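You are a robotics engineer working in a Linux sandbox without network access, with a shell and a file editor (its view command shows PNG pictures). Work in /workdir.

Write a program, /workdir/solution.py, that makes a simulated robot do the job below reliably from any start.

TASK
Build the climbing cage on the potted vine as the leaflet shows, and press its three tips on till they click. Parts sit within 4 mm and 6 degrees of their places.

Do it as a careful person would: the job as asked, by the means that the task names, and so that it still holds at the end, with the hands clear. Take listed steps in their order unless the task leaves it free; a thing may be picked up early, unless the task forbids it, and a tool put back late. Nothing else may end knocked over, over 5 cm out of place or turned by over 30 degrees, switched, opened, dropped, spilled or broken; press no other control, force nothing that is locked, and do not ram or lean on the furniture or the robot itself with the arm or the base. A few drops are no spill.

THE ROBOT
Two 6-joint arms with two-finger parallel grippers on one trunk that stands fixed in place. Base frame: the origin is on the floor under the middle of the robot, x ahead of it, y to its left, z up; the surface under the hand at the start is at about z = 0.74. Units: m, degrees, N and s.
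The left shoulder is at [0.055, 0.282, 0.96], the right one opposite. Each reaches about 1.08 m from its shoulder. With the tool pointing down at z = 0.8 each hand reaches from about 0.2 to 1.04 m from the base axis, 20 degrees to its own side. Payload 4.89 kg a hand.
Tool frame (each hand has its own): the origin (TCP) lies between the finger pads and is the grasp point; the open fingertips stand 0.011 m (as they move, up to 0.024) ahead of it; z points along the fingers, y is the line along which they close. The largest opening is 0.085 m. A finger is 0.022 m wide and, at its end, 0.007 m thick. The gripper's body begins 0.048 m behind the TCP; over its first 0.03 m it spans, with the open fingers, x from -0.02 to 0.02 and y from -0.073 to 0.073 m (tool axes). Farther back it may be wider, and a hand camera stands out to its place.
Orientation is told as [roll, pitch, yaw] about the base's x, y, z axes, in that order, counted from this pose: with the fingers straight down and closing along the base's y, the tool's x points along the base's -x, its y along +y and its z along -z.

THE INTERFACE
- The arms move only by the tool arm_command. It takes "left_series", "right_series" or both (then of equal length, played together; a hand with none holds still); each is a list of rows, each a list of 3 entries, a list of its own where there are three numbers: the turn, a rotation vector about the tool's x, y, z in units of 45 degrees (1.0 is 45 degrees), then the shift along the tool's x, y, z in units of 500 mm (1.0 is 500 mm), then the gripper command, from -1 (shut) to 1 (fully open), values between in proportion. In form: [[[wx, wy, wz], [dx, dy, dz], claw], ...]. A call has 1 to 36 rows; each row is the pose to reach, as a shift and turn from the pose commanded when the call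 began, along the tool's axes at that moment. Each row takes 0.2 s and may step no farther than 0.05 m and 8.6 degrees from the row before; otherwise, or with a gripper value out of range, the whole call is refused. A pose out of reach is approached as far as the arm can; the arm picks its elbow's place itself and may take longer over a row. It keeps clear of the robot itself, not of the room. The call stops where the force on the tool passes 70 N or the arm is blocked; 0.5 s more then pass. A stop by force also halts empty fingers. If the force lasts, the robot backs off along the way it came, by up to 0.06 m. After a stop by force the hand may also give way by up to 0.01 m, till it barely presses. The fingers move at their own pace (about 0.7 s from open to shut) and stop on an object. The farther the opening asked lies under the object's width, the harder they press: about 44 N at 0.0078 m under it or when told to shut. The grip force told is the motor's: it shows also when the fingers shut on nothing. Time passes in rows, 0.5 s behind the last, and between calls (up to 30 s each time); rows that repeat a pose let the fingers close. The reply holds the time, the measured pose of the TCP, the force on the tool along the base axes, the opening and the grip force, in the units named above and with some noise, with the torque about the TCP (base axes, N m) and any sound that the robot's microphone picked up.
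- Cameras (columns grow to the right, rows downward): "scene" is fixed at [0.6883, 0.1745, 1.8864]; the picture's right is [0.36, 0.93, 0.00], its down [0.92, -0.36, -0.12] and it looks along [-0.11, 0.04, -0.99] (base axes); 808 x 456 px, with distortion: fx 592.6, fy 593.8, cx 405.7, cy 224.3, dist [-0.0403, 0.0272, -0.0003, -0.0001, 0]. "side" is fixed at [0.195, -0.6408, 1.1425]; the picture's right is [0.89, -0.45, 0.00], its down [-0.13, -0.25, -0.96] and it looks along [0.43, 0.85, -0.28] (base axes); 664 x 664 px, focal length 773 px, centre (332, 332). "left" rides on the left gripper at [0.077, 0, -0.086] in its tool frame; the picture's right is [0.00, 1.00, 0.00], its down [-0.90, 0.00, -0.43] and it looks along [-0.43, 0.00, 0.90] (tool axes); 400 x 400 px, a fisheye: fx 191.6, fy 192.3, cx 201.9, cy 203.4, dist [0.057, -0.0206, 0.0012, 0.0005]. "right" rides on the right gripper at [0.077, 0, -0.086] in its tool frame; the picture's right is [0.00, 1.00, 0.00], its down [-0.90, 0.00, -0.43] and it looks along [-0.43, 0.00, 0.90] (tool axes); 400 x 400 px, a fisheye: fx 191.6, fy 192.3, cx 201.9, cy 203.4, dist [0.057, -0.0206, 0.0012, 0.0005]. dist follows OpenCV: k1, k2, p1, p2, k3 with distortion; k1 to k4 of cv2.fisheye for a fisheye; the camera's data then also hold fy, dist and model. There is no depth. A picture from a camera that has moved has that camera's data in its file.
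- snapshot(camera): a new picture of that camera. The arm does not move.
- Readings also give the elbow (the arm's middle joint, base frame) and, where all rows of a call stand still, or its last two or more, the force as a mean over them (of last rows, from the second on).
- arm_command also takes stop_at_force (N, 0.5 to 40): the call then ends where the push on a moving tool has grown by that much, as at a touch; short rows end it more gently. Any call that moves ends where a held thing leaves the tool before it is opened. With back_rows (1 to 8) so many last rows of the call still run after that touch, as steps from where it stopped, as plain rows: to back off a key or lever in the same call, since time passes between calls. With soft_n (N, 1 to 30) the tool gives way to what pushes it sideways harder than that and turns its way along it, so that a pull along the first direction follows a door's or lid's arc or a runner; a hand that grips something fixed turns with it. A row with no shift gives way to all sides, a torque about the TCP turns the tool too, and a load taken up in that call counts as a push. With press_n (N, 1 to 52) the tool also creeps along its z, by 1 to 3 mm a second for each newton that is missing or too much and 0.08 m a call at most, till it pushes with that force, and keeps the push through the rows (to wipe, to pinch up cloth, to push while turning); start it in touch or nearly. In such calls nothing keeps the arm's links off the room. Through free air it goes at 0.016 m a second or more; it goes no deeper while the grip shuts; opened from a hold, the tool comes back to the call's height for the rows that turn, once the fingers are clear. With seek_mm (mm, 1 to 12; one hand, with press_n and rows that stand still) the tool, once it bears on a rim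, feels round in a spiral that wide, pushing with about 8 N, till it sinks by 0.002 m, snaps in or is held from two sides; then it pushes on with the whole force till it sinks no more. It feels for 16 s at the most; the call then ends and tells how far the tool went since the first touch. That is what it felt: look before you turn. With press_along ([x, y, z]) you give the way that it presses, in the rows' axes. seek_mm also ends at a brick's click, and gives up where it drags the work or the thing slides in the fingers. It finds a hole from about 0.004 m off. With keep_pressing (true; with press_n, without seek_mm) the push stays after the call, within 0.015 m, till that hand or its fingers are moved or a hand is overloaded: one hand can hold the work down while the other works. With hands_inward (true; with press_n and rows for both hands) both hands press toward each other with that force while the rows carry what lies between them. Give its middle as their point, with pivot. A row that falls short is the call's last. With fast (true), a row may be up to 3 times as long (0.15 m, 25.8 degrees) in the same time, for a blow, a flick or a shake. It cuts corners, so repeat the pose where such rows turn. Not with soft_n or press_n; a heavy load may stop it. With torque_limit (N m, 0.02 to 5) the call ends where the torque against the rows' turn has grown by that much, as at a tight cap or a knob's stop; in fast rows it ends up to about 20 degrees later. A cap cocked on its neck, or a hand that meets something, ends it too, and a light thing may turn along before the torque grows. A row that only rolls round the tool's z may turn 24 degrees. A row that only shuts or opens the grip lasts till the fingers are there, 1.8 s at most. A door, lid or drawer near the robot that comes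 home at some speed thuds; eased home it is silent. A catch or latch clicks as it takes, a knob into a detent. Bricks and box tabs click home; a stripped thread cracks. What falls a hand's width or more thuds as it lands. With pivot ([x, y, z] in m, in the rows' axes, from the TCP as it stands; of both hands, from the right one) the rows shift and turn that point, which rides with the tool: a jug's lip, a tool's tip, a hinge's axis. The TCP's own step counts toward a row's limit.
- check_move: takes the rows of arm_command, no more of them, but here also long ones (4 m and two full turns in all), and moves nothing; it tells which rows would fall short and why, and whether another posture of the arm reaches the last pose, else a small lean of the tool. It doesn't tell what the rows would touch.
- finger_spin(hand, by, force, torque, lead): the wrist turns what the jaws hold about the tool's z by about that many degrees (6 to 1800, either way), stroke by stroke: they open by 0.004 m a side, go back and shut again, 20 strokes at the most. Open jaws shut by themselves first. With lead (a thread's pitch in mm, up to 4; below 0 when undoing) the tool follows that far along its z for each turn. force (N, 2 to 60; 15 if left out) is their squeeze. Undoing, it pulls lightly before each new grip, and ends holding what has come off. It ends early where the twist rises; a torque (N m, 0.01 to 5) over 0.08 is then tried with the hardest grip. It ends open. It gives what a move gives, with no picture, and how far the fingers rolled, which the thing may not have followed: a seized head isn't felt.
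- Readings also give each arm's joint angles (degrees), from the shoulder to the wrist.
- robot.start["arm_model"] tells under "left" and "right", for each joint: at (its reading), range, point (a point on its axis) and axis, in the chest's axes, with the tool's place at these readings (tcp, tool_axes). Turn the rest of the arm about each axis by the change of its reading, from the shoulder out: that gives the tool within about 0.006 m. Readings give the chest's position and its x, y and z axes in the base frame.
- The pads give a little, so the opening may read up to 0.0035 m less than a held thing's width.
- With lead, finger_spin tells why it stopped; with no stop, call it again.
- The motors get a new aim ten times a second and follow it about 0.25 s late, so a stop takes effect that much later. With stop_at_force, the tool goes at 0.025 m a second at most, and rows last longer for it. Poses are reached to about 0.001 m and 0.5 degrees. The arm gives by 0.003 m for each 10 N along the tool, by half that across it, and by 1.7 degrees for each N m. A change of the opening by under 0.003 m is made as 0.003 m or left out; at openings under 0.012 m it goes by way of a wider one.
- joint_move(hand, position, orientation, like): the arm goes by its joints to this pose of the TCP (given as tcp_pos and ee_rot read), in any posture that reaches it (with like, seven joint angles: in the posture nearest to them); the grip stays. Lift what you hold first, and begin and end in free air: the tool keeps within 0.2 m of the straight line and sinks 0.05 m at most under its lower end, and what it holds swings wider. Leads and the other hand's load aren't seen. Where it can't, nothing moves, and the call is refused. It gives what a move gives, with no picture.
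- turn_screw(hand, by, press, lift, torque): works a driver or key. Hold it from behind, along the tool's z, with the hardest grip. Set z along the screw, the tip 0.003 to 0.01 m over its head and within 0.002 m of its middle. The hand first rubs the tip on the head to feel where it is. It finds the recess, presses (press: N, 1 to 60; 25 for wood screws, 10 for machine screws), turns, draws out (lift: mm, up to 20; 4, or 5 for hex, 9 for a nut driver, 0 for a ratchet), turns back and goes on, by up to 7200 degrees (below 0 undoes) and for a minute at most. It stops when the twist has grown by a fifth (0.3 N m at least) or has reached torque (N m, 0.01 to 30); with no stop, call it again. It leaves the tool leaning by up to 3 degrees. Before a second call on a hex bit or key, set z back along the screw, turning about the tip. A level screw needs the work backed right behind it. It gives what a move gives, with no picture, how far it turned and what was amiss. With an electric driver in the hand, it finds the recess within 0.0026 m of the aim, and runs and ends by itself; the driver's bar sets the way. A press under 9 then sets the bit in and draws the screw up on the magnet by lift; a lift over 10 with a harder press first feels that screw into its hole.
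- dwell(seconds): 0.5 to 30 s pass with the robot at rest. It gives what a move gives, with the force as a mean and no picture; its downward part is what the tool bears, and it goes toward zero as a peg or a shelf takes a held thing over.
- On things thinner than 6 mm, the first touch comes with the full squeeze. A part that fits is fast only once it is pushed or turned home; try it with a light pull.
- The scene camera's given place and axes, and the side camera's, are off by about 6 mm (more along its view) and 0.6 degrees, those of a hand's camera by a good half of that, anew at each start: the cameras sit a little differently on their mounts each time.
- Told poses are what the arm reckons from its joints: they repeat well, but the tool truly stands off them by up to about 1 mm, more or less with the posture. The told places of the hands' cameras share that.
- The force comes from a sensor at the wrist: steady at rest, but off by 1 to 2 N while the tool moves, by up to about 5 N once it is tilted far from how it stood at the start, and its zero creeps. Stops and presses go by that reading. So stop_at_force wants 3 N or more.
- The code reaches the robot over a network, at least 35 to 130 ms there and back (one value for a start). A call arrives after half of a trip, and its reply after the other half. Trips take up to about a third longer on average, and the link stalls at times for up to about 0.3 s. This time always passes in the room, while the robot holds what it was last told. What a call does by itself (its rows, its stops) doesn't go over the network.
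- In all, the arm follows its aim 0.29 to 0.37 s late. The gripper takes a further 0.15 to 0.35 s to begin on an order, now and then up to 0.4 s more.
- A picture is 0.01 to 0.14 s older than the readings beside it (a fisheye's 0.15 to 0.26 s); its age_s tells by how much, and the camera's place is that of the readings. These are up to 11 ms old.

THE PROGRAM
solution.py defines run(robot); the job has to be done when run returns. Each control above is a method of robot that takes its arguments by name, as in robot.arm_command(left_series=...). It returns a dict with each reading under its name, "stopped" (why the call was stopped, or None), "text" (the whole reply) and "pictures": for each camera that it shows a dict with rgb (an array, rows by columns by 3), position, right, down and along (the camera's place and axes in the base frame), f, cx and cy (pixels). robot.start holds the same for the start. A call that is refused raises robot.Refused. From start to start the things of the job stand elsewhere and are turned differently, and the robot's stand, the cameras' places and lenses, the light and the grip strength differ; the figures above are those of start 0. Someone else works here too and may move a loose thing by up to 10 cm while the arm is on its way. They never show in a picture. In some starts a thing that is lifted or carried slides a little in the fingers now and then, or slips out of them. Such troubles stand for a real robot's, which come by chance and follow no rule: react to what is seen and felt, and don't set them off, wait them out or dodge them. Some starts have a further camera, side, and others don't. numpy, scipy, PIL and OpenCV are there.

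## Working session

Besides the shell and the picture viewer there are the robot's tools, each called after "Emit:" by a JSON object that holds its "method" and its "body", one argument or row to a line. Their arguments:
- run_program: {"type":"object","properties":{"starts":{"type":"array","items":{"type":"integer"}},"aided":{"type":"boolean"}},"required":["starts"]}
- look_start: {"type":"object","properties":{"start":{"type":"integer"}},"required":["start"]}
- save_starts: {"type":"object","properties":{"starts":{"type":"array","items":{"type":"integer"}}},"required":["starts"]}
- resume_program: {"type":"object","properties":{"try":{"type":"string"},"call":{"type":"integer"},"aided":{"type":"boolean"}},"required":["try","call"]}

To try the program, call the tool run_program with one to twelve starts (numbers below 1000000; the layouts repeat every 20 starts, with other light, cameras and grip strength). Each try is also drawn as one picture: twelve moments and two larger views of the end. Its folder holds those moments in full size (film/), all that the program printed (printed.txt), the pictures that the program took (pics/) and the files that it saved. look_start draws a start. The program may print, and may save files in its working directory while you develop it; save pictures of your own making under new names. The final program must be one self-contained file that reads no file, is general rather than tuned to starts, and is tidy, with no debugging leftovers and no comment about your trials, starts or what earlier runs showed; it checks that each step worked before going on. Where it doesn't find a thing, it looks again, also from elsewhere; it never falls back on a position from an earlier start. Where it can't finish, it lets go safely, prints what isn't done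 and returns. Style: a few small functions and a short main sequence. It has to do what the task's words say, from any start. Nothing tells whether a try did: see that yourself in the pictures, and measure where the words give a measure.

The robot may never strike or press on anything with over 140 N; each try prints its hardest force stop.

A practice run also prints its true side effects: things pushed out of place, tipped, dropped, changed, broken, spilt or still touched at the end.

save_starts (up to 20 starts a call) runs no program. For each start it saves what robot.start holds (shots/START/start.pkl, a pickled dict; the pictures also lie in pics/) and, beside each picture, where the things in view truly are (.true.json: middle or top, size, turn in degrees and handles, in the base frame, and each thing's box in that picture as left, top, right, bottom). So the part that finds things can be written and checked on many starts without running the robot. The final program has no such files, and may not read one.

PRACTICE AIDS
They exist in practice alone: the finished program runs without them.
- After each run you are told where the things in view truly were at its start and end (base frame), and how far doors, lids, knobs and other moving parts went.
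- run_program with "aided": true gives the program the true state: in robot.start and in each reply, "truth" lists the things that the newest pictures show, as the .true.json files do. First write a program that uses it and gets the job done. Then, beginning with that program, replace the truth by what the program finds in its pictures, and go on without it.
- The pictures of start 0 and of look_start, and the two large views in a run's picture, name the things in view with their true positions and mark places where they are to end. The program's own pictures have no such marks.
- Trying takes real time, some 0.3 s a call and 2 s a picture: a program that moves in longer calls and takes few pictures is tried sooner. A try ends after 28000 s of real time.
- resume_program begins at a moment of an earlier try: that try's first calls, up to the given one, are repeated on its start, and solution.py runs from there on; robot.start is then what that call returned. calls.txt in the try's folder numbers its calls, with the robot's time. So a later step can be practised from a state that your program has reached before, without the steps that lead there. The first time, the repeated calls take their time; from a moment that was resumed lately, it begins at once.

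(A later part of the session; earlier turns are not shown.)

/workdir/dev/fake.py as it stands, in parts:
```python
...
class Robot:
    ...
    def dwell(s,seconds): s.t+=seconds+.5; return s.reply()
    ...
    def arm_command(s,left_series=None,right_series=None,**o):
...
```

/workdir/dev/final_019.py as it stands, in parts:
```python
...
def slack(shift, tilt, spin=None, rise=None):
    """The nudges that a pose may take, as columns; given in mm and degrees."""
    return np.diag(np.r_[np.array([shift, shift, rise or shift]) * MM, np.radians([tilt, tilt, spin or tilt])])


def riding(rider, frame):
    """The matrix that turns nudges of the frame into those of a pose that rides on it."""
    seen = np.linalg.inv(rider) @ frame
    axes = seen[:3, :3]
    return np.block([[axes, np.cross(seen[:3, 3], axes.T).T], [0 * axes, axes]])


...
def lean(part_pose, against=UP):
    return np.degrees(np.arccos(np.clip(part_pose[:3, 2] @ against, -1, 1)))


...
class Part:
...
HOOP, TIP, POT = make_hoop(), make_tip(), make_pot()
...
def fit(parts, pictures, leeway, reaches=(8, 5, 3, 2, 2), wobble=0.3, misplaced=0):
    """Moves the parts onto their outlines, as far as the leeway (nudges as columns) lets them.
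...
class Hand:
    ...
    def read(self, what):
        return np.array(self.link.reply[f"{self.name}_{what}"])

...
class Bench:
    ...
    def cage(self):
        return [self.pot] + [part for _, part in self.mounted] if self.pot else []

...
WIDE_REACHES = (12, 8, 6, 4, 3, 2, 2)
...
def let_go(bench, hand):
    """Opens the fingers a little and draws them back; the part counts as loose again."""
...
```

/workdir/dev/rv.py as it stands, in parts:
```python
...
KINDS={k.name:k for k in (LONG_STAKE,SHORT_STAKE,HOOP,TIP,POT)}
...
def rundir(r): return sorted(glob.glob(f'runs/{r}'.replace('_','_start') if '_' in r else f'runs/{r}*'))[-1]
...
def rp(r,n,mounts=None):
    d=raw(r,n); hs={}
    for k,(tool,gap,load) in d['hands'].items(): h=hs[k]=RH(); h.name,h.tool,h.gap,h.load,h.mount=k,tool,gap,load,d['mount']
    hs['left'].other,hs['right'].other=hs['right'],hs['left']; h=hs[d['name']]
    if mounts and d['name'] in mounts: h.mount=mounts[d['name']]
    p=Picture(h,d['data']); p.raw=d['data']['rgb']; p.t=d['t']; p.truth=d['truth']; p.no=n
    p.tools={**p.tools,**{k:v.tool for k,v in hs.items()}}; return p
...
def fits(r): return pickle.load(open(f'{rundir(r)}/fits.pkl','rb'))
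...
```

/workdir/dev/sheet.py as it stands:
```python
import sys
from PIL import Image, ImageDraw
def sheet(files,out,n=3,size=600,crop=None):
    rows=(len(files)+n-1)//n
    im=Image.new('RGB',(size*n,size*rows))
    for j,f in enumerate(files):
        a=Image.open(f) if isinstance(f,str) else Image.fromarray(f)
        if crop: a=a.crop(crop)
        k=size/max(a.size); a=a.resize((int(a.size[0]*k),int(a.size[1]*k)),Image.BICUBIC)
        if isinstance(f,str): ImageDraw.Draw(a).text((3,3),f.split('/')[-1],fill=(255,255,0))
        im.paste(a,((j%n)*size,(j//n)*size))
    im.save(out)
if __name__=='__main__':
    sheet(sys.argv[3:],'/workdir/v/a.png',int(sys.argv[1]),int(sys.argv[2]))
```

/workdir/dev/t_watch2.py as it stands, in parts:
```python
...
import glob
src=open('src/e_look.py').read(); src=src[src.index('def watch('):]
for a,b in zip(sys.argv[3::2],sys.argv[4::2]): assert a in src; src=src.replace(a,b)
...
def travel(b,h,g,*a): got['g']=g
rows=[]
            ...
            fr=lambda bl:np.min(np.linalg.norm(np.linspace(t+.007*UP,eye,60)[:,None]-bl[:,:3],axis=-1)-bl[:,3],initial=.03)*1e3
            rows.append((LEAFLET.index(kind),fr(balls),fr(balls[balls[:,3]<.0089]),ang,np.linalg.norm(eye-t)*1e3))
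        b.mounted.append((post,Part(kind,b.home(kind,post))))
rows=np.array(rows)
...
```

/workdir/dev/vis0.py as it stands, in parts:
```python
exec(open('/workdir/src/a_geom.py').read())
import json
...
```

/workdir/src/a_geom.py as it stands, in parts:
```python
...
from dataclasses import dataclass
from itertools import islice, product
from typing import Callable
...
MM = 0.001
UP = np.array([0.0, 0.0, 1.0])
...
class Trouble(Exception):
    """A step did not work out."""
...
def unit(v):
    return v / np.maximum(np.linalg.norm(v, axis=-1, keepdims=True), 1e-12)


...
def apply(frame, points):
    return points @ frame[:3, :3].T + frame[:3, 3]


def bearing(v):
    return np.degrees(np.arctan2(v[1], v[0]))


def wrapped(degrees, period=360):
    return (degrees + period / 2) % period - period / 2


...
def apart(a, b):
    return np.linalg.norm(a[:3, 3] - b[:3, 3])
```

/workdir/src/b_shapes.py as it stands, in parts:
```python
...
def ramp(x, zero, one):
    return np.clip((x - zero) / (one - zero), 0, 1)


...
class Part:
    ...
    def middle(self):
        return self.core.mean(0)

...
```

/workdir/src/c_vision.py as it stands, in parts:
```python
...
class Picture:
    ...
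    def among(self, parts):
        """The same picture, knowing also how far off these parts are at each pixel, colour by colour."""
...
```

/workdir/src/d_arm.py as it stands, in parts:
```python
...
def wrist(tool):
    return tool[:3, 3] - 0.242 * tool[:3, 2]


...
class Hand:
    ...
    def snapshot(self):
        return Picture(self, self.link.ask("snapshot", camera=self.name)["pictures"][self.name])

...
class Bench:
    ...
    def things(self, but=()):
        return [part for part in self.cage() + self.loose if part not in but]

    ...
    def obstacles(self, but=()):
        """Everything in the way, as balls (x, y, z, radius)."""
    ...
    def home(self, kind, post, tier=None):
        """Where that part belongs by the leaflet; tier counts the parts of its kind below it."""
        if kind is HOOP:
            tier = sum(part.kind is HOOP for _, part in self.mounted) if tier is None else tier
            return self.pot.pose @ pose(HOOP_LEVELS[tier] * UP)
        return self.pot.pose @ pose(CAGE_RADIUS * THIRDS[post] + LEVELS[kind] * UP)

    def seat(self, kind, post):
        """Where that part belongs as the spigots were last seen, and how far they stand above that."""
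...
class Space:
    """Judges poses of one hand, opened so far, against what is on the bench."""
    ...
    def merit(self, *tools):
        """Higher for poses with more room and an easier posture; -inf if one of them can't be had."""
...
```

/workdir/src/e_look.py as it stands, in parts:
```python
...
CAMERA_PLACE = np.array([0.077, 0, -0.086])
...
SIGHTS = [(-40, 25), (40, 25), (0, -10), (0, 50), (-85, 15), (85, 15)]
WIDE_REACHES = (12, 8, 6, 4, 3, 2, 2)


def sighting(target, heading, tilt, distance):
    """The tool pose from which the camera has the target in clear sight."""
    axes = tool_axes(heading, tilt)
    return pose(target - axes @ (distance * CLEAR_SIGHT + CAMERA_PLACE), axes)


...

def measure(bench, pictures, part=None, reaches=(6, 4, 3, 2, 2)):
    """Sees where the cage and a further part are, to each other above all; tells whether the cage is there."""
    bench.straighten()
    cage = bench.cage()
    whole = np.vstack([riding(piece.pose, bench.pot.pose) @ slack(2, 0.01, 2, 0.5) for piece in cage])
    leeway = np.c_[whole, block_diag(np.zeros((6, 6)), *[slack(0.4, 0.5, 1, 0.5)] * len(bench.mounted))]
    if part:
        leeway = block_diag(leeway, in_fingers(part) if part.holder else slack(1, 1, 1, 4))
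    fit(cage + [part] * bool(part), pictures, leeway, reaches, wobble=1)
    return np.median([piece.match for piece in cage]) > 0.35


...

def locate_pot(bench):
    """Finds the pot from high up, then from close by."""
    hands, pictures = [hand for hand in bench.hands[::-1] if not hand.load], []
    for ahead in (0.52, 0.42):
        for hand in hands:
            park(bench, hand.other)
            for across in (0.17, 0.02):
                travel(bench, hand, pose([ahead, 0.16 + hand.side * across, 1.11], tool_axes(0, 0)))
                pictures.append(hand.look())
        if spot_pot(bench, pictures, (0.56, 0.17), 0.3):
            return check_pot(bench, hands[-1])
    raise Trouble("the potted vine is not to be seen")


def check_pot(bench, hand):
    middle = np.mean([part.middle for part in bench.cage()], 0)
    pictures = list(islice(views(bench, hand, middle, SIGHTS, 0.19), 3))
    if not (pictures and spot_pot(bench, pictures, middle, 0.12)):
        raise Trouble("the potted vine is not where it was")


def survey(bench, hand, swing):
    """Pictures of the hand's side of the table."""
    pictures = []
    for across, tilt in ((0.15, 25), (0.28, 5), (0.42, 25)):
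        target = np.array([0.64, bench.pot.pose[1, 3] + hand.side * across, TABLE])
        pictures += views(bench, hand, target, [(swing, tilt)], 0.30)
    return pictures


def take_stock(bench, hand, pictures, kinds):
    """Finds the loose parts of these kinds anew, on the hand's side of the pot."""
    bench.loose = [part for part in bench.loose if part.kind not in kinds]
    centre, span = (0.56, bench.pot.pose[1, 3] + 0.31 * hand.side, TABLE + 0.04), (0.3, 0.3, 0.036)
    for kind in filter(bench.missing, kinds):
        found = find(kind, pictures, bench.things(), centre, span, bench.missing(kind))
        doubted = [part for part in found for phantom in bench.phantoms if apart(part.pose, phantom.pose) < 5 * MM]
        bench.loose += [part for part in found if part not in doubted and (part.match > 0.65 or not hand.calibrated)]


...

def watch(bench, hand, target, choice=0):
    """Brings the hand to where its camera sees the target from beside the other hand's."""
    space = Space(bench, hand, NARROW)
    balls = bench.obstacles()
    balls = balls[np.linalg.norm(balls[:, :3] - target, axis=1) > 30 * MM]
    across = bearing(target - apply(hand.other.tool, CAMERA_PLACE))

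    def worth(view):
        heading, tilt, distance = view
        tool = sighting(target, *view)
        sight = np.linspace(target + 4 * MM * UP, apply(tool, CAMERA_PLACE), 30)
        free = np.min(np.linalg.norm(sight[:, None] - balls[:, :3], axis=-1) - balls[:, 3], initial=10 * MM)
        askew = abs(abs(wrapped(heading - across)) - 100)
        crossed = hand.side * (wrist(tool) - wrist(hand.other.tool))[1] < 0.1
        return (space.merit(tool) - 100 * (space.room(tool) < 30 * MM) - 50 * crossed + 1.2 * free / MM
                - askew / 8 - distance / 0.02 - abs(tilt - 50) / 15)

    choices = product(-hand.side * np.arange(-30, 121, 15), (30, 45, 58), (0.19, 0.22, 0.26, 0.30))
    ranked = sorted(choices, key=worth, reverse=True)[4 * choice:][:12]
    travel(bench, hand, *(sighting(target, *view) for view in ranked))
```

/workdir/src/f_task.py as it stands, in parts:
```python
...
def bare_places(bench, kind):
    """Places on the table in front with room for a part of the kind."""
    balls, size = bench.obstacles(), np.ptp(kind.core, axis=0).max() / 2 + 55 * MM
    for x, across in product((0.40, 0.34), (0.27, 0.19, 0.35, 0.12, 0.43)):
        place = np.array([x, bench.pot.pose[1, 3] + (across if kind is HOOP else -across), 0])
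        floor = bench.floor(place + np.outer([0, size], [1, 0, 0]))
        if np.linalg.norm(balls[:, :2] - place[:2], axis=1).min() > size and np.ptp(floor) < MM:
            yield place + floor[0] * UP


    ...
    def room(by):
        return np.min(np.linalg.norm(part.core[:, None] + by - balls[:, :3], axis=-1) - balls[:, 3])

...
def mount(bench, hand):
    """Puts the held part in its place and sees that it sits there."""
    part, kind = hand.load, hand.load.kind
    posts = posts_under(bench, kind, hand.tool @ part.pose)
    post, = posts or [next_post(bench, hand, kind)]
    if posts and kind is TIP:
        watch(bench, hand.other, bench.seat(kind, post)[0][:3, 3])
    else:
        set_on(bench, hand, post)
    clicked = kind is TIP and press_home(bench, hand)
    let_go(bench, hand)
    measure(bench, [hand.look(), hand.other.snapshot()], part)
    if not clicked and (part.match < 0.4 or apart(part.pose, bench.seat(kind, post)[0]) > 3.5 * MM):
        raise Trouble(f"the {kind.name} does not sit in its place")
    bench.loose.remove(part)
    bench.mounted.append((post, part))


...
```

```bash
cd /workdir; cat > solution.py <<'E'
def show(robot, tag):
    r = robot.dwell(seconds=0.5)
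    print(tag, r["right_tcp_pos"], r["right_ee_rot"], r["right_ft_force"], r["right_ft_torque"], r["right_finger_gap"])
    r = robot.snapshot(camera="left")
    for t in r["truth"] if isinstance(r["truth"], list) else r["truth"]["things"]:
        if t["name"] == "short stake" and t["centre"][2] > 0.9 and t["centre"][1] > 0.2:
            print("   ", t["centre"], t["tilt"], t["foot_top_z"])
def run(robot):
    print(robot.start["stopped"])
    show(robot, "seated")
    robot.arm_command(right_series=[[[0,0,0],[0,0,0],2*0.0255/0.085-1]])
    show(robot, "open")
    robot.arm_command(right_series=[[[0,0,0],[0,0,-0.1*(i+1)/7],2*0.0255/0.085-1] for i in range(7)])
    show(robot, "back")
E
```

```text
(no output)
```

Emit:
{"method": "resume_program", "body": {
  "try": "019_start205",
  "call": 327,
  "aided": true
}}

```text
start 205: the program ran to its end; ended at 503 s after 8 calls; force stops 0; side effects: none; picture: runs/021_start205/film.png
truly, at the start (base frame, m): potted vine middle [0.603, 0.175, 0.825], turned -89.0 degrees; long stake middle [0.648, 0.042, 0.813], turned -90.0 degrees; long stake middle [0.648, -0.02, 0.813], turned -90.0 degrees; long stake middle [0.648, -0.082, 0.813], turned -90.0 degrees; cage hoop middle [0.59, 0.593, 0.755], turned 9.0 degrees; short stake middle [0.59, 0.042, 0.795], turned -90.0 degrees; short stake middle [0.59, -0.02, 0.795], turned -90.0 degrees; short stake middle [0.59, -0.082, 0.795], turned -90.0 degrees; cage hoop middle [0.576, 0.395, 0.755], turned -100.0 degrees; stake tip middle [0.703, -0.015, 0.75], turned -92.0 degrees; stake tip middle [0.478, -0.064, 0.75], turned 44.0 degrees; stake tip middle [0.557, -0.064, 0.759], turned 172.0 degrees; stake board middle [0.59, -0.02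, 0.753], turned -90.0 degrees; tea towel middle [0.806, -0.182, 0.763], its own corners [[0.816, -0.044, 0.741], [0.737, -0.189, 0.741], [0.878, -0.29, 0.741], [0.884, -0.15, 0.752]], 23% lying open; fittings board middle [0.86, 0.44, 1.392], turned -90.0 degrees; hoop board middle [0.604, 0.516, 0.744], turned -81.0 degrees
truly, at the end (base frame, m): potted vine middle [0.603, 0.175, 0.825], turned -89.0 degrees; long stake middle [0.577, 0.126, 0.894], turned -41.0 degrees; long stake middle [0.575, 0.222, 0.894], turned -3.0 degrees; long stake middle [0.658, 0.176, 0.894], turned -87.0 degrees; cage hoop middle [0.59, 0.593, 0.755], turned 9.0 degrees; short stake middle [0.59, 0.042, 0.795], turned -90.0 degrees; short stake middle [0.572, 0.218, 0.989], turned -43.0 degrees; short stake middle [0.659, 0.176, 0.988], turned -59.0 degrees; cage hoop middle [0.601, 0.171, 0.936], turned -118.0 degrees; stake tip middle [0.703, -0.015, 0.75], turned -92.0 degrees; stake tip middle [0.478, -0.064, 0.75], turned 44.0 degrees; stake tip middle [0.557, -0.064, 0.759], turned 172.0 degrees; stake board middle [0.59, -0.02, 0.753], turned -90.0 degrees; yellow t-shirt middle [0.808, 0.124, 0.772], its own corners (two of the hem, then the upper outer ends) [[0.729, 0.12, 0.741], [0.801, 0.128, 0.741], [0.857, 0.026, 0.741], [0.753, 0.201, 0.741]], the middle of its top edge [0.892, 0.102, 0.745], 20% lying open; hoop board middle [0.604, 0.516, 0.744], turned -81.0 degrees; name plate middle [0.775, 0.44, 1.41], turned -90.0 degrees
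stopped in row 18 (right hand): the force on the tool changed by as much as was asked; the commanded pose now lies on the row's line, as far along as the tool got
seated [0.5718, 0.2108, 0.9925] [-0.2, -37.8, 75.0] [1.8, 1.0, 0.8] [-0.22, 0.22, 0.14] 0.0156
    [0.573, 0.216, 0.989] 8 [0.941, 1.036]
open [0.5718, 0.2108, 0.9925] [-0.2, -37.8, 75.0] [1.9, 0.7, 0.9] [-0.19, 0.24, 0.15] 0.0251
    [0.572, 0.218, 0.989] 6 [0.942, 1.036]
back [0.563, 0.1813, 1.0323] [-0.2, -37.8, 75.0] [2.7, 0.8, -0.1] [-0.1, 0.34, 0.19] 0.0251
    [0.572, 0.218, 0.989] 6 [0.942, 1.036]
```

```bash
cd /workdir; cp dev/final_019.py solution.py; cat > dev/t_sit.py <<'E'
exec(open('/workdir/dev/rv.py').read().split("if __name__")[0])
import re
res={}
for r in sys.argv[1:]:
    log=open(rundir(r)+'/log.txt').read(); F=fits(r); out=[]
    for m in re.finditer(r'== let_go[^\n]*\n(?:  t[^\n]*\n)* fit#(\d+)',log):
        f=F[int(m.group(1))]; parts=[Part(KINDS[t[0]],b.copy()) for t,b in zip(f['parts'],f['before'])]
        if parts[-1].kind is TIP or len(parts)<2: continue
        pics=[rp(r,n,f['mounts']) for n in f['pics']]; cage=parts[:-1]
        whole=np.vstack([riding(p.pose,cage[0].pose)@slack(2,.01,2,.5) for p in cage])
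        lee=block_diag(np.c_[whole,block_diag(np.zeros((6,6)),*[slack(.4,.5,1,.5)]*(len(cage)-1))],slack(1,3,1,4))
        l0=lean(parts[-1].pose); fit(parts,pics,lee,WIDE_REACHES[1:],wobble=1); p=parts[-1]
        out.append(f'{lean(p.pose):.1f}/{p.match:.2f}'[:8])
    print(r,*out,flush=True)
E
A=$(ls -d runs/017_* | sed 's/runs.//;s/start//'); B=$(ls -d runs/018_* | sed 's/runs.//;s/start//'); python3 dev/t_sit.py $A > /tmp/a & python3 dev/t_sit.py $B > /tmp/b; wait; cat /tmp/a /tmp/b; for d in runs/01[78]_start*; do grep -B3 "'stop_at_force': 5} at.*stopped\|n[12][0-9] {'stop_at_force': 5}" $d/log.txt | grep -o 'stake\* \[.*' | awk '{for(i=1;i<=NF;i++) if($i=="lean") {split($(i+1),a,"/"); printf "%.0f ",a[1]}}'; echo -n '| '; done
```

```text
017_43 0.1/0.87 0.2/0.88 0.2/0.94 0.4/0.94 0.4/0.96 0.1/0.93 0.2/0.95 0.2/0.95
017_44 0.1/0.93 0.6/0.84 0.2/0.88 0.1/0.91 0.4/0.94 0.8/0.93 0.1/0.88 0.2/0.94
017_47 0.6/0.90 0.3/0.95 0.3/0.84 0.2/0.92 0.4/0.93 0.9/0.95 0.9/0.86 0.2/0.94
017_48 0.1/0.91 0.2/0.81 0.7/0.87 0.3/0.88 0.1/0.89 0.6/0.94 0.4/0.88 0.1/0.94
017_49 0.1/0.94 0.2/0.85 0.9/0.82 0.5/0.88 0.4/0.90 0.4/0.81 0.3/0.81 0.2/0.92
017_50 0.3/0.86 0.2/0.93 0.2/0.85 0.1/0.82 0.1/0.92 0.1/0.90 1.1/0.80 0.1/0.89
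017_52 0.2/0.75 0.2/0.94 0.3/0.81 0.3/0.92 0.1/0.95 0.3/0.89 0.5/0.78 0.1/0.93
017_53 0.1/0.87 0.1/0.89 0.1/0.88 0.1/0.89 0.7/0.91 0.3/0.95 0.1/0.86 0.1/0.94
017_55 0.9/0.79 0.3/0.94 0.2/0.86 0.3/0.92 0.3/0.94 0.5/0.90 0.4/0.90 0.2/0.94
017_56 1.1/0.84 0.2/0.93 0.4/0.77 0.2/0.92 1.1/0.89 0.3/0.89 0.5/0.88 0.0/0.93
017_59 0.2/0.83 0.1/0.90 0.5/0.89 0.3/0.87 0.4/0.89 0.3/0.92 0.4/0.88 0.3/0.94
017_61 0.2/0.87 0.4/0.92 0.1/0.87 0.3/0.86 0.7/0.90 0.4/0.89 0.8/0.89 0.2/0.95
018_60 0.1/0.93 0.1/0.74 0.7/0.86 0.2/0.91 0.4/0.90 0.3/0.94 0.5/0.90 0.0/0.95
018_62 0.1/0.81 0.8/0.80 0.9/0.88 0.2/0.93 0.3/0.79 0.3/0.79 1.3/0.77 0.1/0.95
018_63 0.3/0.93 0.2/0.88 0.7/0.92 0.3/0.94 0.2/0.90 0.6/0.91 0.1/0.93 0.1/0.94
018_64 0.3/0.92 0.6/0.82 0.5/0.81 0.1/0.89 0.1/0.83 0.9/0.92 0.3/0.71 0.2/0.95
018_65 0.1/0.92 0.5/0.75 0.6/0.83 0.1/0.88 0.1/0.89 0.7/0.88 0.1/0.82 0.2/0.94
018_66 0.2/0.73 0.4/0.82 0.4/0.94 0.3/0.93 0.7/0.92 0.3/0.82 0.4/0.83 0.2/0.96
018_67 0.4/0.88 0.1/0.88 0.3/0.88 0.1/0.91 0.4/0.93 0.3/0.93 0.9/0.87 0.1/0.94
018_71 0.2/0.98 0.6/0.88 0.9/0.87 0.1/0.92 0.7/0.90 0.3/0.90 0.7/0.84 0.1/0.95
018_74 0.4/0.89 0.3/0.91 0.2/0.90 0.4/0.82 0.3/0.91 0.1/0.91 0.9/0.84 0.5/0.88
018_75 0.5/0.82 0.2/0.86 0.1/0.87 0.1/0.90 0.2/0.92 0.3/0.87 0.5/0.89 0.1/0.91
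018_77 0.9/0.73 0.3/0.89 0.5/0.80 0.1/0.90 0.3/0.95 0.7/0.87 0.9/0.79 0.2/0.93
018_78 0.2/0.79 0.3/0.85 0.3/0.91 0.1/0.92 0.9/0.94 0.3/0.87 0.3/0.81 0.2/0.95
150 150 150 150 150 151 | 150 152 150 150 151 150 | 152 151 149 150 150 145 | 150 150 151 149 150 150 | 150 151 150 149 151 151 | 151 150 151 150 150 147 | 151 150 150 151 149 150 | 150 151 150 150 149 150 | 151 150 151 150 149 149 | 152 150 150 150 150 149 | 150 151 151 149 150 150 | 150 150 150 148 149 149 | 150 149 150 150 151 149 | 150 150 150 149 150 150 | 150 150 149 150 151 157 | 150 150 151 151 151 150 | 150 150 150 150 149 150 | 148 151 151 150 148 150 | 150 150 150 151 150 150 | 150 152 152 150 149 150 149 | 150 149 150 150 150 150 | 150 150 150 151 150 152 | 150 152 155 152 150 148 149 148 | 149 150 150 149 150 149 | 
```

```bash
cd /workdir; python3 - <<'E'
def sub(p,a,b):
    s=open(p).read(); assert s.count(a)==1,(p,a,s.count(a)); open(p,'w').write(s.replace(a,b))
s=open('src/e_look.py').read()
s=s[:s.index('def watch(')]+'''def clear_sight(bench, target, eye):
    """From 0 to 1, less where something hides the target or another post lines up with it."""
    balls, posts = bench.obstacles(), np.array([bench.home(TIP, post)[:2, 3] for post in range(3)]) - target[:2]
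    balls = balls[np.linalg.norm(balls[:, :3] - target, axis=1) > 30 * MM]
    sight = np.linspace(target + 4 * MM * UP, eye, 30)
    free = np.min(np.linalg.norm(sight[:, None] - balls[:, :3], axis=-1) - balls[:, 3])
    beside = abs(posts[np.linalg.norm(posts, axis=1) > 30 * MM] @ unit(np.cross(UP, eye - target))[:2]).min()
    return (ramp(free, -8 * MM, 10 * MM) + ramp(beside, 0, 24 * MM)) / 2


def watch(bench, hand, target, choice=0):
    """Brings the hand to where its camera sees the target from beside the other hand's."""
    space, across = Space(bench, hand, NARROW), bearing(target - apply(hand.other.tool, CAMERA_PLACE))

    def worth(view):
        heading, tilt, distance = view
        tool = sighting(target, *view)
        askew = abs(abs(wrapped(heading - across)) - 100)
        crossed = hand.side * (wrist(tool) - wrist(hand.other.tool))[1] < 0.1
        return (space.merit(tool) + 42 * clear_sight(bench, target, apply(tool, CAMERA_PLACE)) - 50 * crossed
                - 100 * (space.room(tool) < 30 * MM) - askew / 8 - distance / 0.02 - abs(tilt - 50) / 15)

    choices = product(-hand.side * np.arange(-30, 121, 15), (30, 45, 58), (0.19, 0.22, 0.26, 0.30))
    ranked = sorted(choices, key=worth, reverse=True)[4 * choice:][:12]
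    travel(bench, hand, *(sighting(target, *view) for view in ranked))
'''
open('src/e_look.py','w').write(s)
sub('src/e_look.py','def measure(bench, pictures, part=None, reaches=(6, 4, 3, 2, 2)):','def measure(bench, pictures, part=None, reaches=WIDE_REACHES[1:]):')
sub('src/e_look.py','slack(1, 1, 1, 4))','slack(1, 3, 1, 4))')
sub('src/e_look.py','''def locate_pot(bench):
    """Finds the pot from high up, then from close by."""''','''def locate_pot(bench):
    """Finds the pot from high up, then from close by; gives the close pictures."""''')
sub('src/e_look.py','''        raise Trouble("the potted vine is not where it was")
''','''        raise Trouble("the potted vine is not where it was")
    return pictures


def check_stakes(bench, pictures):
    """A stake that leans, with nothing on it yet, counts as loose again."""
    for post, part in list(takewhile(lambda entry: entry[1].kind.shoulder, reversed(bench.mounted))):
        fit([part], [picture.among(bench.things([part])) for picture in pictures], slack(1, 3), WIDE_REACHES[1:])
        if part.match > 0.55 and lean(part.pose) > UPRIGHT:
            bench.mounted.remove((post, part))
            bench.loose.append(part)
''')
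sub('src/a_geom.py','import islice, product','import islice, product, takewhile')
sub('src/e_look.py','WIDE_REACHES = (12, 8, 6, 4, 3, 2, 2)\n','WIDE_REACHES = (12, 8, 6, 4, 3, 2, 2)\nUPRIGHT = 2.5               # degrees that a mounted part may lean\n')
sub('src/e_look.py','''    """Finds the loose parts of these kinds anew, on the hand's side of the pot."""
    bench.loose = [part for part in bench.loose if part.kind not in kinds]''','''    """Finds the loose parts of these kinds anew, on the table at the hand's side of the pot."""
    bench.loose = [part for part in bench.loose if part.kind not in kinds or part.middle[2] > TABLE + 0.1]''')
sub('src/f_task.py','''    locate_pot(bench)
    empty_hands''','''    check_stakes(bench, locate_pot(bench))
    empty_hands''')
sub('src/f_task.py','''    if not clicked and (part.match < 0.4 or apart(part.pose, bench.seat(kind, post)[0]) > 3.5 * MM):
''','''    in_place = apart(part.pose, bench.seat(kind, post)[0]) < 3.5 * MM and lean(part.pose) < UPRIGHT
    if not (clicked or in_place and part.match > 0.5):
''')
sub('src/f_task.py','product((0.40, 0.34), (0.27, 0.19, 0.35, 0.12, 0.43))','product((0.47, 0.54, 0.40) if kind is HOOP else (0.40, 0.34, 0.47), (0.27, 0.19, 0.35, 0.12, 0.43))')
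sub('dev/t_watch2.py','rows.append((LEAFLET.index(kind),fr(balls),',"ps=np.array([b.home(TIP,q)[:2,3] for q in range(3) if q!=post])-t[:2]; side=abs(ps@unit(np.cross(UP,eye-t))[:2]).min()*1e3\n            rows.append((LEAFLET.index(kind),side-15,")
E
grep -n "product((0.47" src/f_task.py | cut -c1-20; (python3 dev/t_watch2.py 1 25 > /tmp/w1) & python3 dev/t_watch2.py 1 25 '42 * clear' '0 * clear' > /tmp/w2; wait; cat /tmp/w1 /tmp/w2
```

```text
48:    for x, across
0 75 all<0 1 all<5 1 stakes<6 0 angle [ 56.39  77.49 111.38 159.27 177.32] dist [260.34 300.39 300.39]
4 75 all<0 0 all<5 0 stakes<6 0 angle [ 75.  90. 105. 120. 150.] dist [300.39 300.39 300.39]
8 75 all<0 0 all<5 0 stakes<6 0 angle [ 75.  90. 105. 120. 135.] dist [260.34 260.34 300.39]
0 75 all<0 16 all<5 19 stakes<6 4 angle [ 56.39  87.37 110.08 141.99 161.63] dist [300.39 300.39 300.39]
4 75 all<0 15 all<5 19 stakes<6 3 angle [ 75.  90. 105. 120. 135.] dist [300.39 300.39 300.39]
8 75 all<0 22 all<5 29 stakes<6 0 angle [ 90.  90. 105. 105. 105.] dist [260.34 260.34 260.34]
```

```bash
cd /workdir && ls && wc -l src/*.py && awk 'length>120 {print FILENAME": "FNR}' src/*.py && cat src/e_look.py
```

```text
dev
log.txt
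pics
runs
shots
solution.py
src
start0
v
   86 src/a_geom.py
  179 src/b_shapes.py
  245 src/c_vision.py
  311 src/d_arm.py
  218 src/e_look.py
  357 src/f_task.py
 1396 total
src/f_task.py: 48


# ---------------------------------------------------------------- looking round

CAMERA_PLACE = np.array([0.077, 0, -0.086])
CLEAR_SIGHT = np.array([-0.15, 0, 0.99])    # from the camera, well clear of the fingers
SIGHTS = [(-40, 25), (40, 25), (0, -10), (0, 50), (-85, 15), (85, 15)]
WIDE_REACHES = (12, 8, 6, 4, 3, 2, 2)
UPRIGHT = 2.5               # degrees that a mounted part may lean


def sighting(target, heading, tilt, distance):
    """The tool pose from which the camera has the target in clear sight."""
    axes = tool_axes(heading, tilt)
    return pose(target - axes @ (distance * CLEAR_SIGHT + CAMERA_PLACE), axes)


def views(bench, hand, target, sights, distance):
    """Takes pictures of the target, one by one, from each sight (turn from the arm's heading, tilt) that is free."""
    park(bench, hand.other)
    space, heading = Space(bench, hand, NARROW, load=hand.load), hand.posture(pose(target, TOOL_DOWN))[2]
    for swing, tilt in sights:
        tools = (sighting(target, heading + swing, tilt, d) for d in distance + np.arange(0, 0.2, 0.02))
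        if arrive(bench, hand, (tool for tool in tools if space.room(tool) > 20 * MM and tool[2, 3] > TABLE + 0.07)):
            yield hand.look()


def in_fingers(part):
    """The nudges that a held part may take: it can slide and swing between the pads."""
    between_pads = np.diag([3 * MM, 0.5 * MM, 3 * MM, *np.radians([0.7, 4, 0.7])])
    return riding(part.pose, pose(15 * MM * UP)) @ between_pads


def measure(bench, pictures, part=None, reaches=WIDE_REACHES[1:]):
    """Sees where the cage and a further part are, to each other above all; tells whether the cage is there."""
    bench.straighten()
    cage = bench.cage()
    whole = np.vstack([riding(piece.pose, bench.pot.pose) @ slack(2, 0.01, 2, 0.5) for piece in cage])
    leeway = np.c_[whole, block_diag(np.zeros((6, 6)), *[slack(0.4, 0.5, 1, 0.5)] * len(bench.mounted))]
    if part:
        leeway = block_diag(leeway, in_fingers(part) if part.holder else slack(1, 3, 1, 4))
    fit(cage + [part] * bool(part), pictures, leeway, reaches, wobble=1)
    return np.median([piece.match for piece in cage]) > 0.35


def spot_pot(bench, pictures, centre, span):
    """Finds the pot, with what is mounted on it, within span of the centre."""
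    former, found = bench.pot, []
    spin = bearing(former.pose[:, 0]) if former else 0
    rivals = islice(guesses(POT, pictures, [*centre[:2], TABLE + PEG_SEAT], [span, span, CELL]), 4)
    for guess in [group[0] for group in rivals] + ([former.pose] if former else []):
        bench.pot = Part(POT, pose([*guess[:2, 3], TABLE]) @ spun(spin + wrapped(bearing(guess[:, 0]) - spin, 120)))
        if measure(bench, pictures, reaches=(7, 5, 3, 3, 2, 2)):
            found.append((sum(part.evidence for part in bench.cage()), bench.pot))
    bench.pot = max(found, key=lambda entry: entry[0], default=(0, former))[1]
    bench.straighten()
    return bool(found)


def locate_pot(bench):
    """Finds the pot from high up, then from close by; gives the close pictures."""
    hands, pictures = [hand for hand in bench.hands[::-1] if not hand.load], []
    for ahead in (0.52, 0.42):
        for hand in hands:
            park(bench, hand.other)
            for across in (0.17, 0.02):
                travel(bench, hand, pose([ahead, 0.16 + hand.side * across, 1.11], tool_axes(0, 0)))
                pictures.append(hand.look())
        if spot_pot(bench, pictures, (0.56, 0.17), 0.3):
            return check_pot(bench, hands[-1])
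    raise Trouble("the potted vine is not to be seen")


def check_pot(bench, hand):
    middle = np.mean([part.middle for part in bench.cage()], 0)
    pictures = list(islice(views(bench, hand, middle, SIGHTS, 0.19), 3))
    if not (pictures and spot_pot(bench, pictures, middle, 0.12)):
        raise Trouble("the potted vine is not where it was")
    return pictures


def check_stakes(bench, pictures):
    """A stake that leans, with nothing on it yet, counts as loose again."""
    for post, part in list(takewhile(lambda entry: entry[1].kind.shoulder, reversed(bench.mounted))):
        fit([part], [picture.among(bench.things([part])) for picture in pictures], slack(1, 3), WIDE_REACHES[1:])
        if part.match > 0.55 and lean(part.pose) > UPRIGHT:
            bench.mounted.remove((post, part))
            bench.loose.append(part)


def survey(bench, hand, swing):
    """Pictures of the hand's side of the table."""
    pictures = []
    for across, tilt in ((0.15, 25), (0.28, 5), (0.42, 25)):
        target = np.array([0.64, bench.pot.pose[1, 3] + hand.side * across, TABLE])
        pictures += views(bench, hand, target, [(swing, tilt)], 0.30)
    return pictures


def take_stock(bench, hand, pictures, kinds):
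    """Finds the loose parts of these kinds anew, on the table at the hand's side of the pot."""
    bench.loose = [part for part in bench.loose if part.kind not in kinds or part.middle[2] > TABLE + 0.1]
    centre, span = (0.56, bench.pot.pose[1, 3] + 0.31 * hand.side, TABLE + 0.04), (0.3, 0.3, 0.036)
    for kind in filter(bench.missing, kinds):
        found = find(kind, pictures, bench.things(), centre, span, bench.missing(kind))
        doubted = [part for part in found for phantom in bench.phantoms if apart(part.pose, phantom.pose) < 5 * MM]
        bench.loose += [part for part in found if part not in doubted and (part.match > 0.65 or not hand.calibrated)]


def calibrate(bench, hand, kind, pictures):
    """Finds how the camera sits on the hand from more pictures, from all sides, of parts on their board."""
    marks = [part for part in bench.loose if part.kind is kind and lean(part.pose) < 10]
    marks = [part for part in marks if apart(part.pose, marks[0].pose) < 0.14]
    if not marks:
        return
    eye = np.mean([picture.frame[:3, 3] for picture in pictures], 0)
    for part in marks:
        ray = part.pose[:3, 3] - eye
        part.pose = pose(eye + ray * (TABLE + BOARD_HEIGHT - eye[2]) / ray[2]) @ spun(bearing(part.pose[:, 0]))
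    sights = [(-70, 15), (-20, 45), (0, -10), (30, 45), (80, 15)]
    pictures += views(bench, hand, np.mean([part.middle for part in marks], 0), sights, 0.2)
    leeway = block_diag(*[slack(10, 0.5, 5, 1.5)] * len(marks))
    for _ in range(2):
        hand.mount = fit(marks, pictures, leeway, WIDE_REACHES, wobble=0.1, misplaced=5) @ hand.mount
    hand.calibrated = len(pictures) > 4 and np.median([part.match for part in marks]) > 0.72
    if not hand.calibrated:
        hand.mount = np.eye(4)


def look_over(bench, hand, kinds, swing):
    """Finds the parts of these kinds on the hand's side; tells whether its camera can be trusted."""
    pictures = survey(bench, hand, swing)
    if not hand.calibrated:
        take_stock(bench, hand, pictures, kinds[:2])
        calibrate(bench, hand, kinds[0], pictures)
    take_stock(bench, hand, pictures, kinds)
    return hand.calibrated


def locate_board(bench):
    """The stake board lies under the row of short stakes; tells whether its place is known."""
    feet = [part.pose[:3, 3] for part in bench.loose if part.kind is SHORT_STAKE and lean(part.pose) < 8]
    feet.sort(key=lambda foot: foot[1])
    if len(feet) == 3 and abs(np.linalg.norm(feet[2] - feet[0]) - 2 * PEG_PITCH) < 6 * MM:
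        bench.board = pose(np.mean(feet, 0)) @ spun(bearing(feet[2] - feet[0]) - 90)
    return bench.board is not None


def locate_parts(bench):
    """Looks both sides of the table over, from other directions too if need be."""
    shares = list(zip(bench.hands, ([HOOP], [SHORT_STAKE, LONG_STAKE, TIP])))
    for swing in (0, -30, 30):
        if all(look_over(bench, hand, kinds, swing) for hand, kinds in shares) and locate_board(bench):
            return
    raise Trouble("the parts on their boards are not to be made out")


def inspect(bench, hand, part):
    """Looks at a loose part from close by to get its exact pose; tells whether it is there."""
    pictures, seen, anchor = [], [], (part.pose @ np.linalg.inv(part.kind.attitudes[0]))[:3, 3]
    tries = 27 if part.kind is TIP else 6
    for picture in views(bench, hand, part.middle, SIGHTS, 0.17):
        pictures.append(picture)
        if len(pictures) > 1:
            found = find(part.kind, pictures, bench.things([part]), anchor, [0.03] * 3, 1, tries)
            seen += [other for other in found if other.match > 0.7]
            if seen and not seen[-1].either_way:
                break
    if seen:
        part.pose, part.match = seen[-1].pose, seen[-1].match
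    else:
        bench.left_at = part.middle
        bench.loose.remove(part)
        bench.phantoms.append(part)
    return bool(seen)


def search(bench, kind):
    """Looks the cage and the table over, from where a part went missing outward, till it finds one of the kind."""
    regions = [(np.array([x, y, TABLE + 0.04]), (0.15, 0.15, 0.04))
               for x in (0.33, 0.55, 0.77) for y in np.arange(-0.32, 0.8, 0.22)]
    regions += [(bench.pot.pose[:3, 3] + height * UP, (0.1, 0.1, 0.07)) for height in (0.12, 0.25)]
    start = bench.board[:3, 3] if bench.left_at is None else bench.left_at
    for centre, span in sorted(regions, key=lambda region: np.linalg.norm((region[0] - start)[:2])):
        hand = bench.hands_for(centre)[0]
        pictures = list(islice(views(bench, hand, centre, SIGHTS, 0.23), 3))
        for part in find(kind, pictures, bench.things(), centre, span, 1, 6) if pictures else ():
            bench.loose.append(part)
            if inspect(bench, bench.hands_for(part.middle)[0], part):
                return
    raise Trouble(f"a {kind.name} is nowhere to be found")


def clear_sight(bench, target, eye):
    """From 0 to 1, less where something hides the target or another post lines up with it."""
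    balls, posts = bench.obstacles(), np.array([bench.home(TIP, post)[:2, 3] for post in range(3)]) - target[:2]
    balls = balls[np.linalg.norm(balls[:, :3] - target, axis=1) > 30 * MM]
    sight = np.linspace(target + 4 * MM * UP, eye, 30)
    free = np.min(np.linalg.norm(sight[:, None] - balls[:, :3], axis=-1) - balls[:, 3])
    beside = abs(posts[np.linalg.norm(posts, axis=1) > 30 * MM] @ unit(np.cross(UP, eye - target))[:2]).min()
    return (ramp(free, -8 * MM, 10 * MM) + ramp(beside, 0, 24 * MM)) / 2


def watch(bench, hand, target, choice=0):
    """Brings the hand to where its camera sees the target from beside the other hand's."""
    space, across = Space(bench, hand, NARROW), bearing(target - apply(hand.other.tool, CAMERA_PLACE))

    def worth(view):
        heading, tilt, distance = view
        tool = sighting(target, *view)
        askew = abs(abs(wrapped(heading - across)) - 100)
        crossed = hand.side * (wrist(tool) - wrist(hand.other.tool))[1] < 0.1
        return (space.merit(tool) + 42 * clear_sight(bench, target, apply(tool, CAMERA_PLACE)) - 50 * crossed
                - 100 * (space.room(tool) < 30 * MM) - askew / 8 - distance / 0.02 - abs(tilt - 50) / 15)

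    choices = product(-hand.side * np.arange(-30, 121, 15), (30, 45, 58), (0.19, 0.22, 0.26, 0.30))
    ranked = sorted(choices, key=worth, reverse=True)[4 * choice:][:12]
    travel(bench, hand, *(sighting(target, *view) for view in ranked))
```

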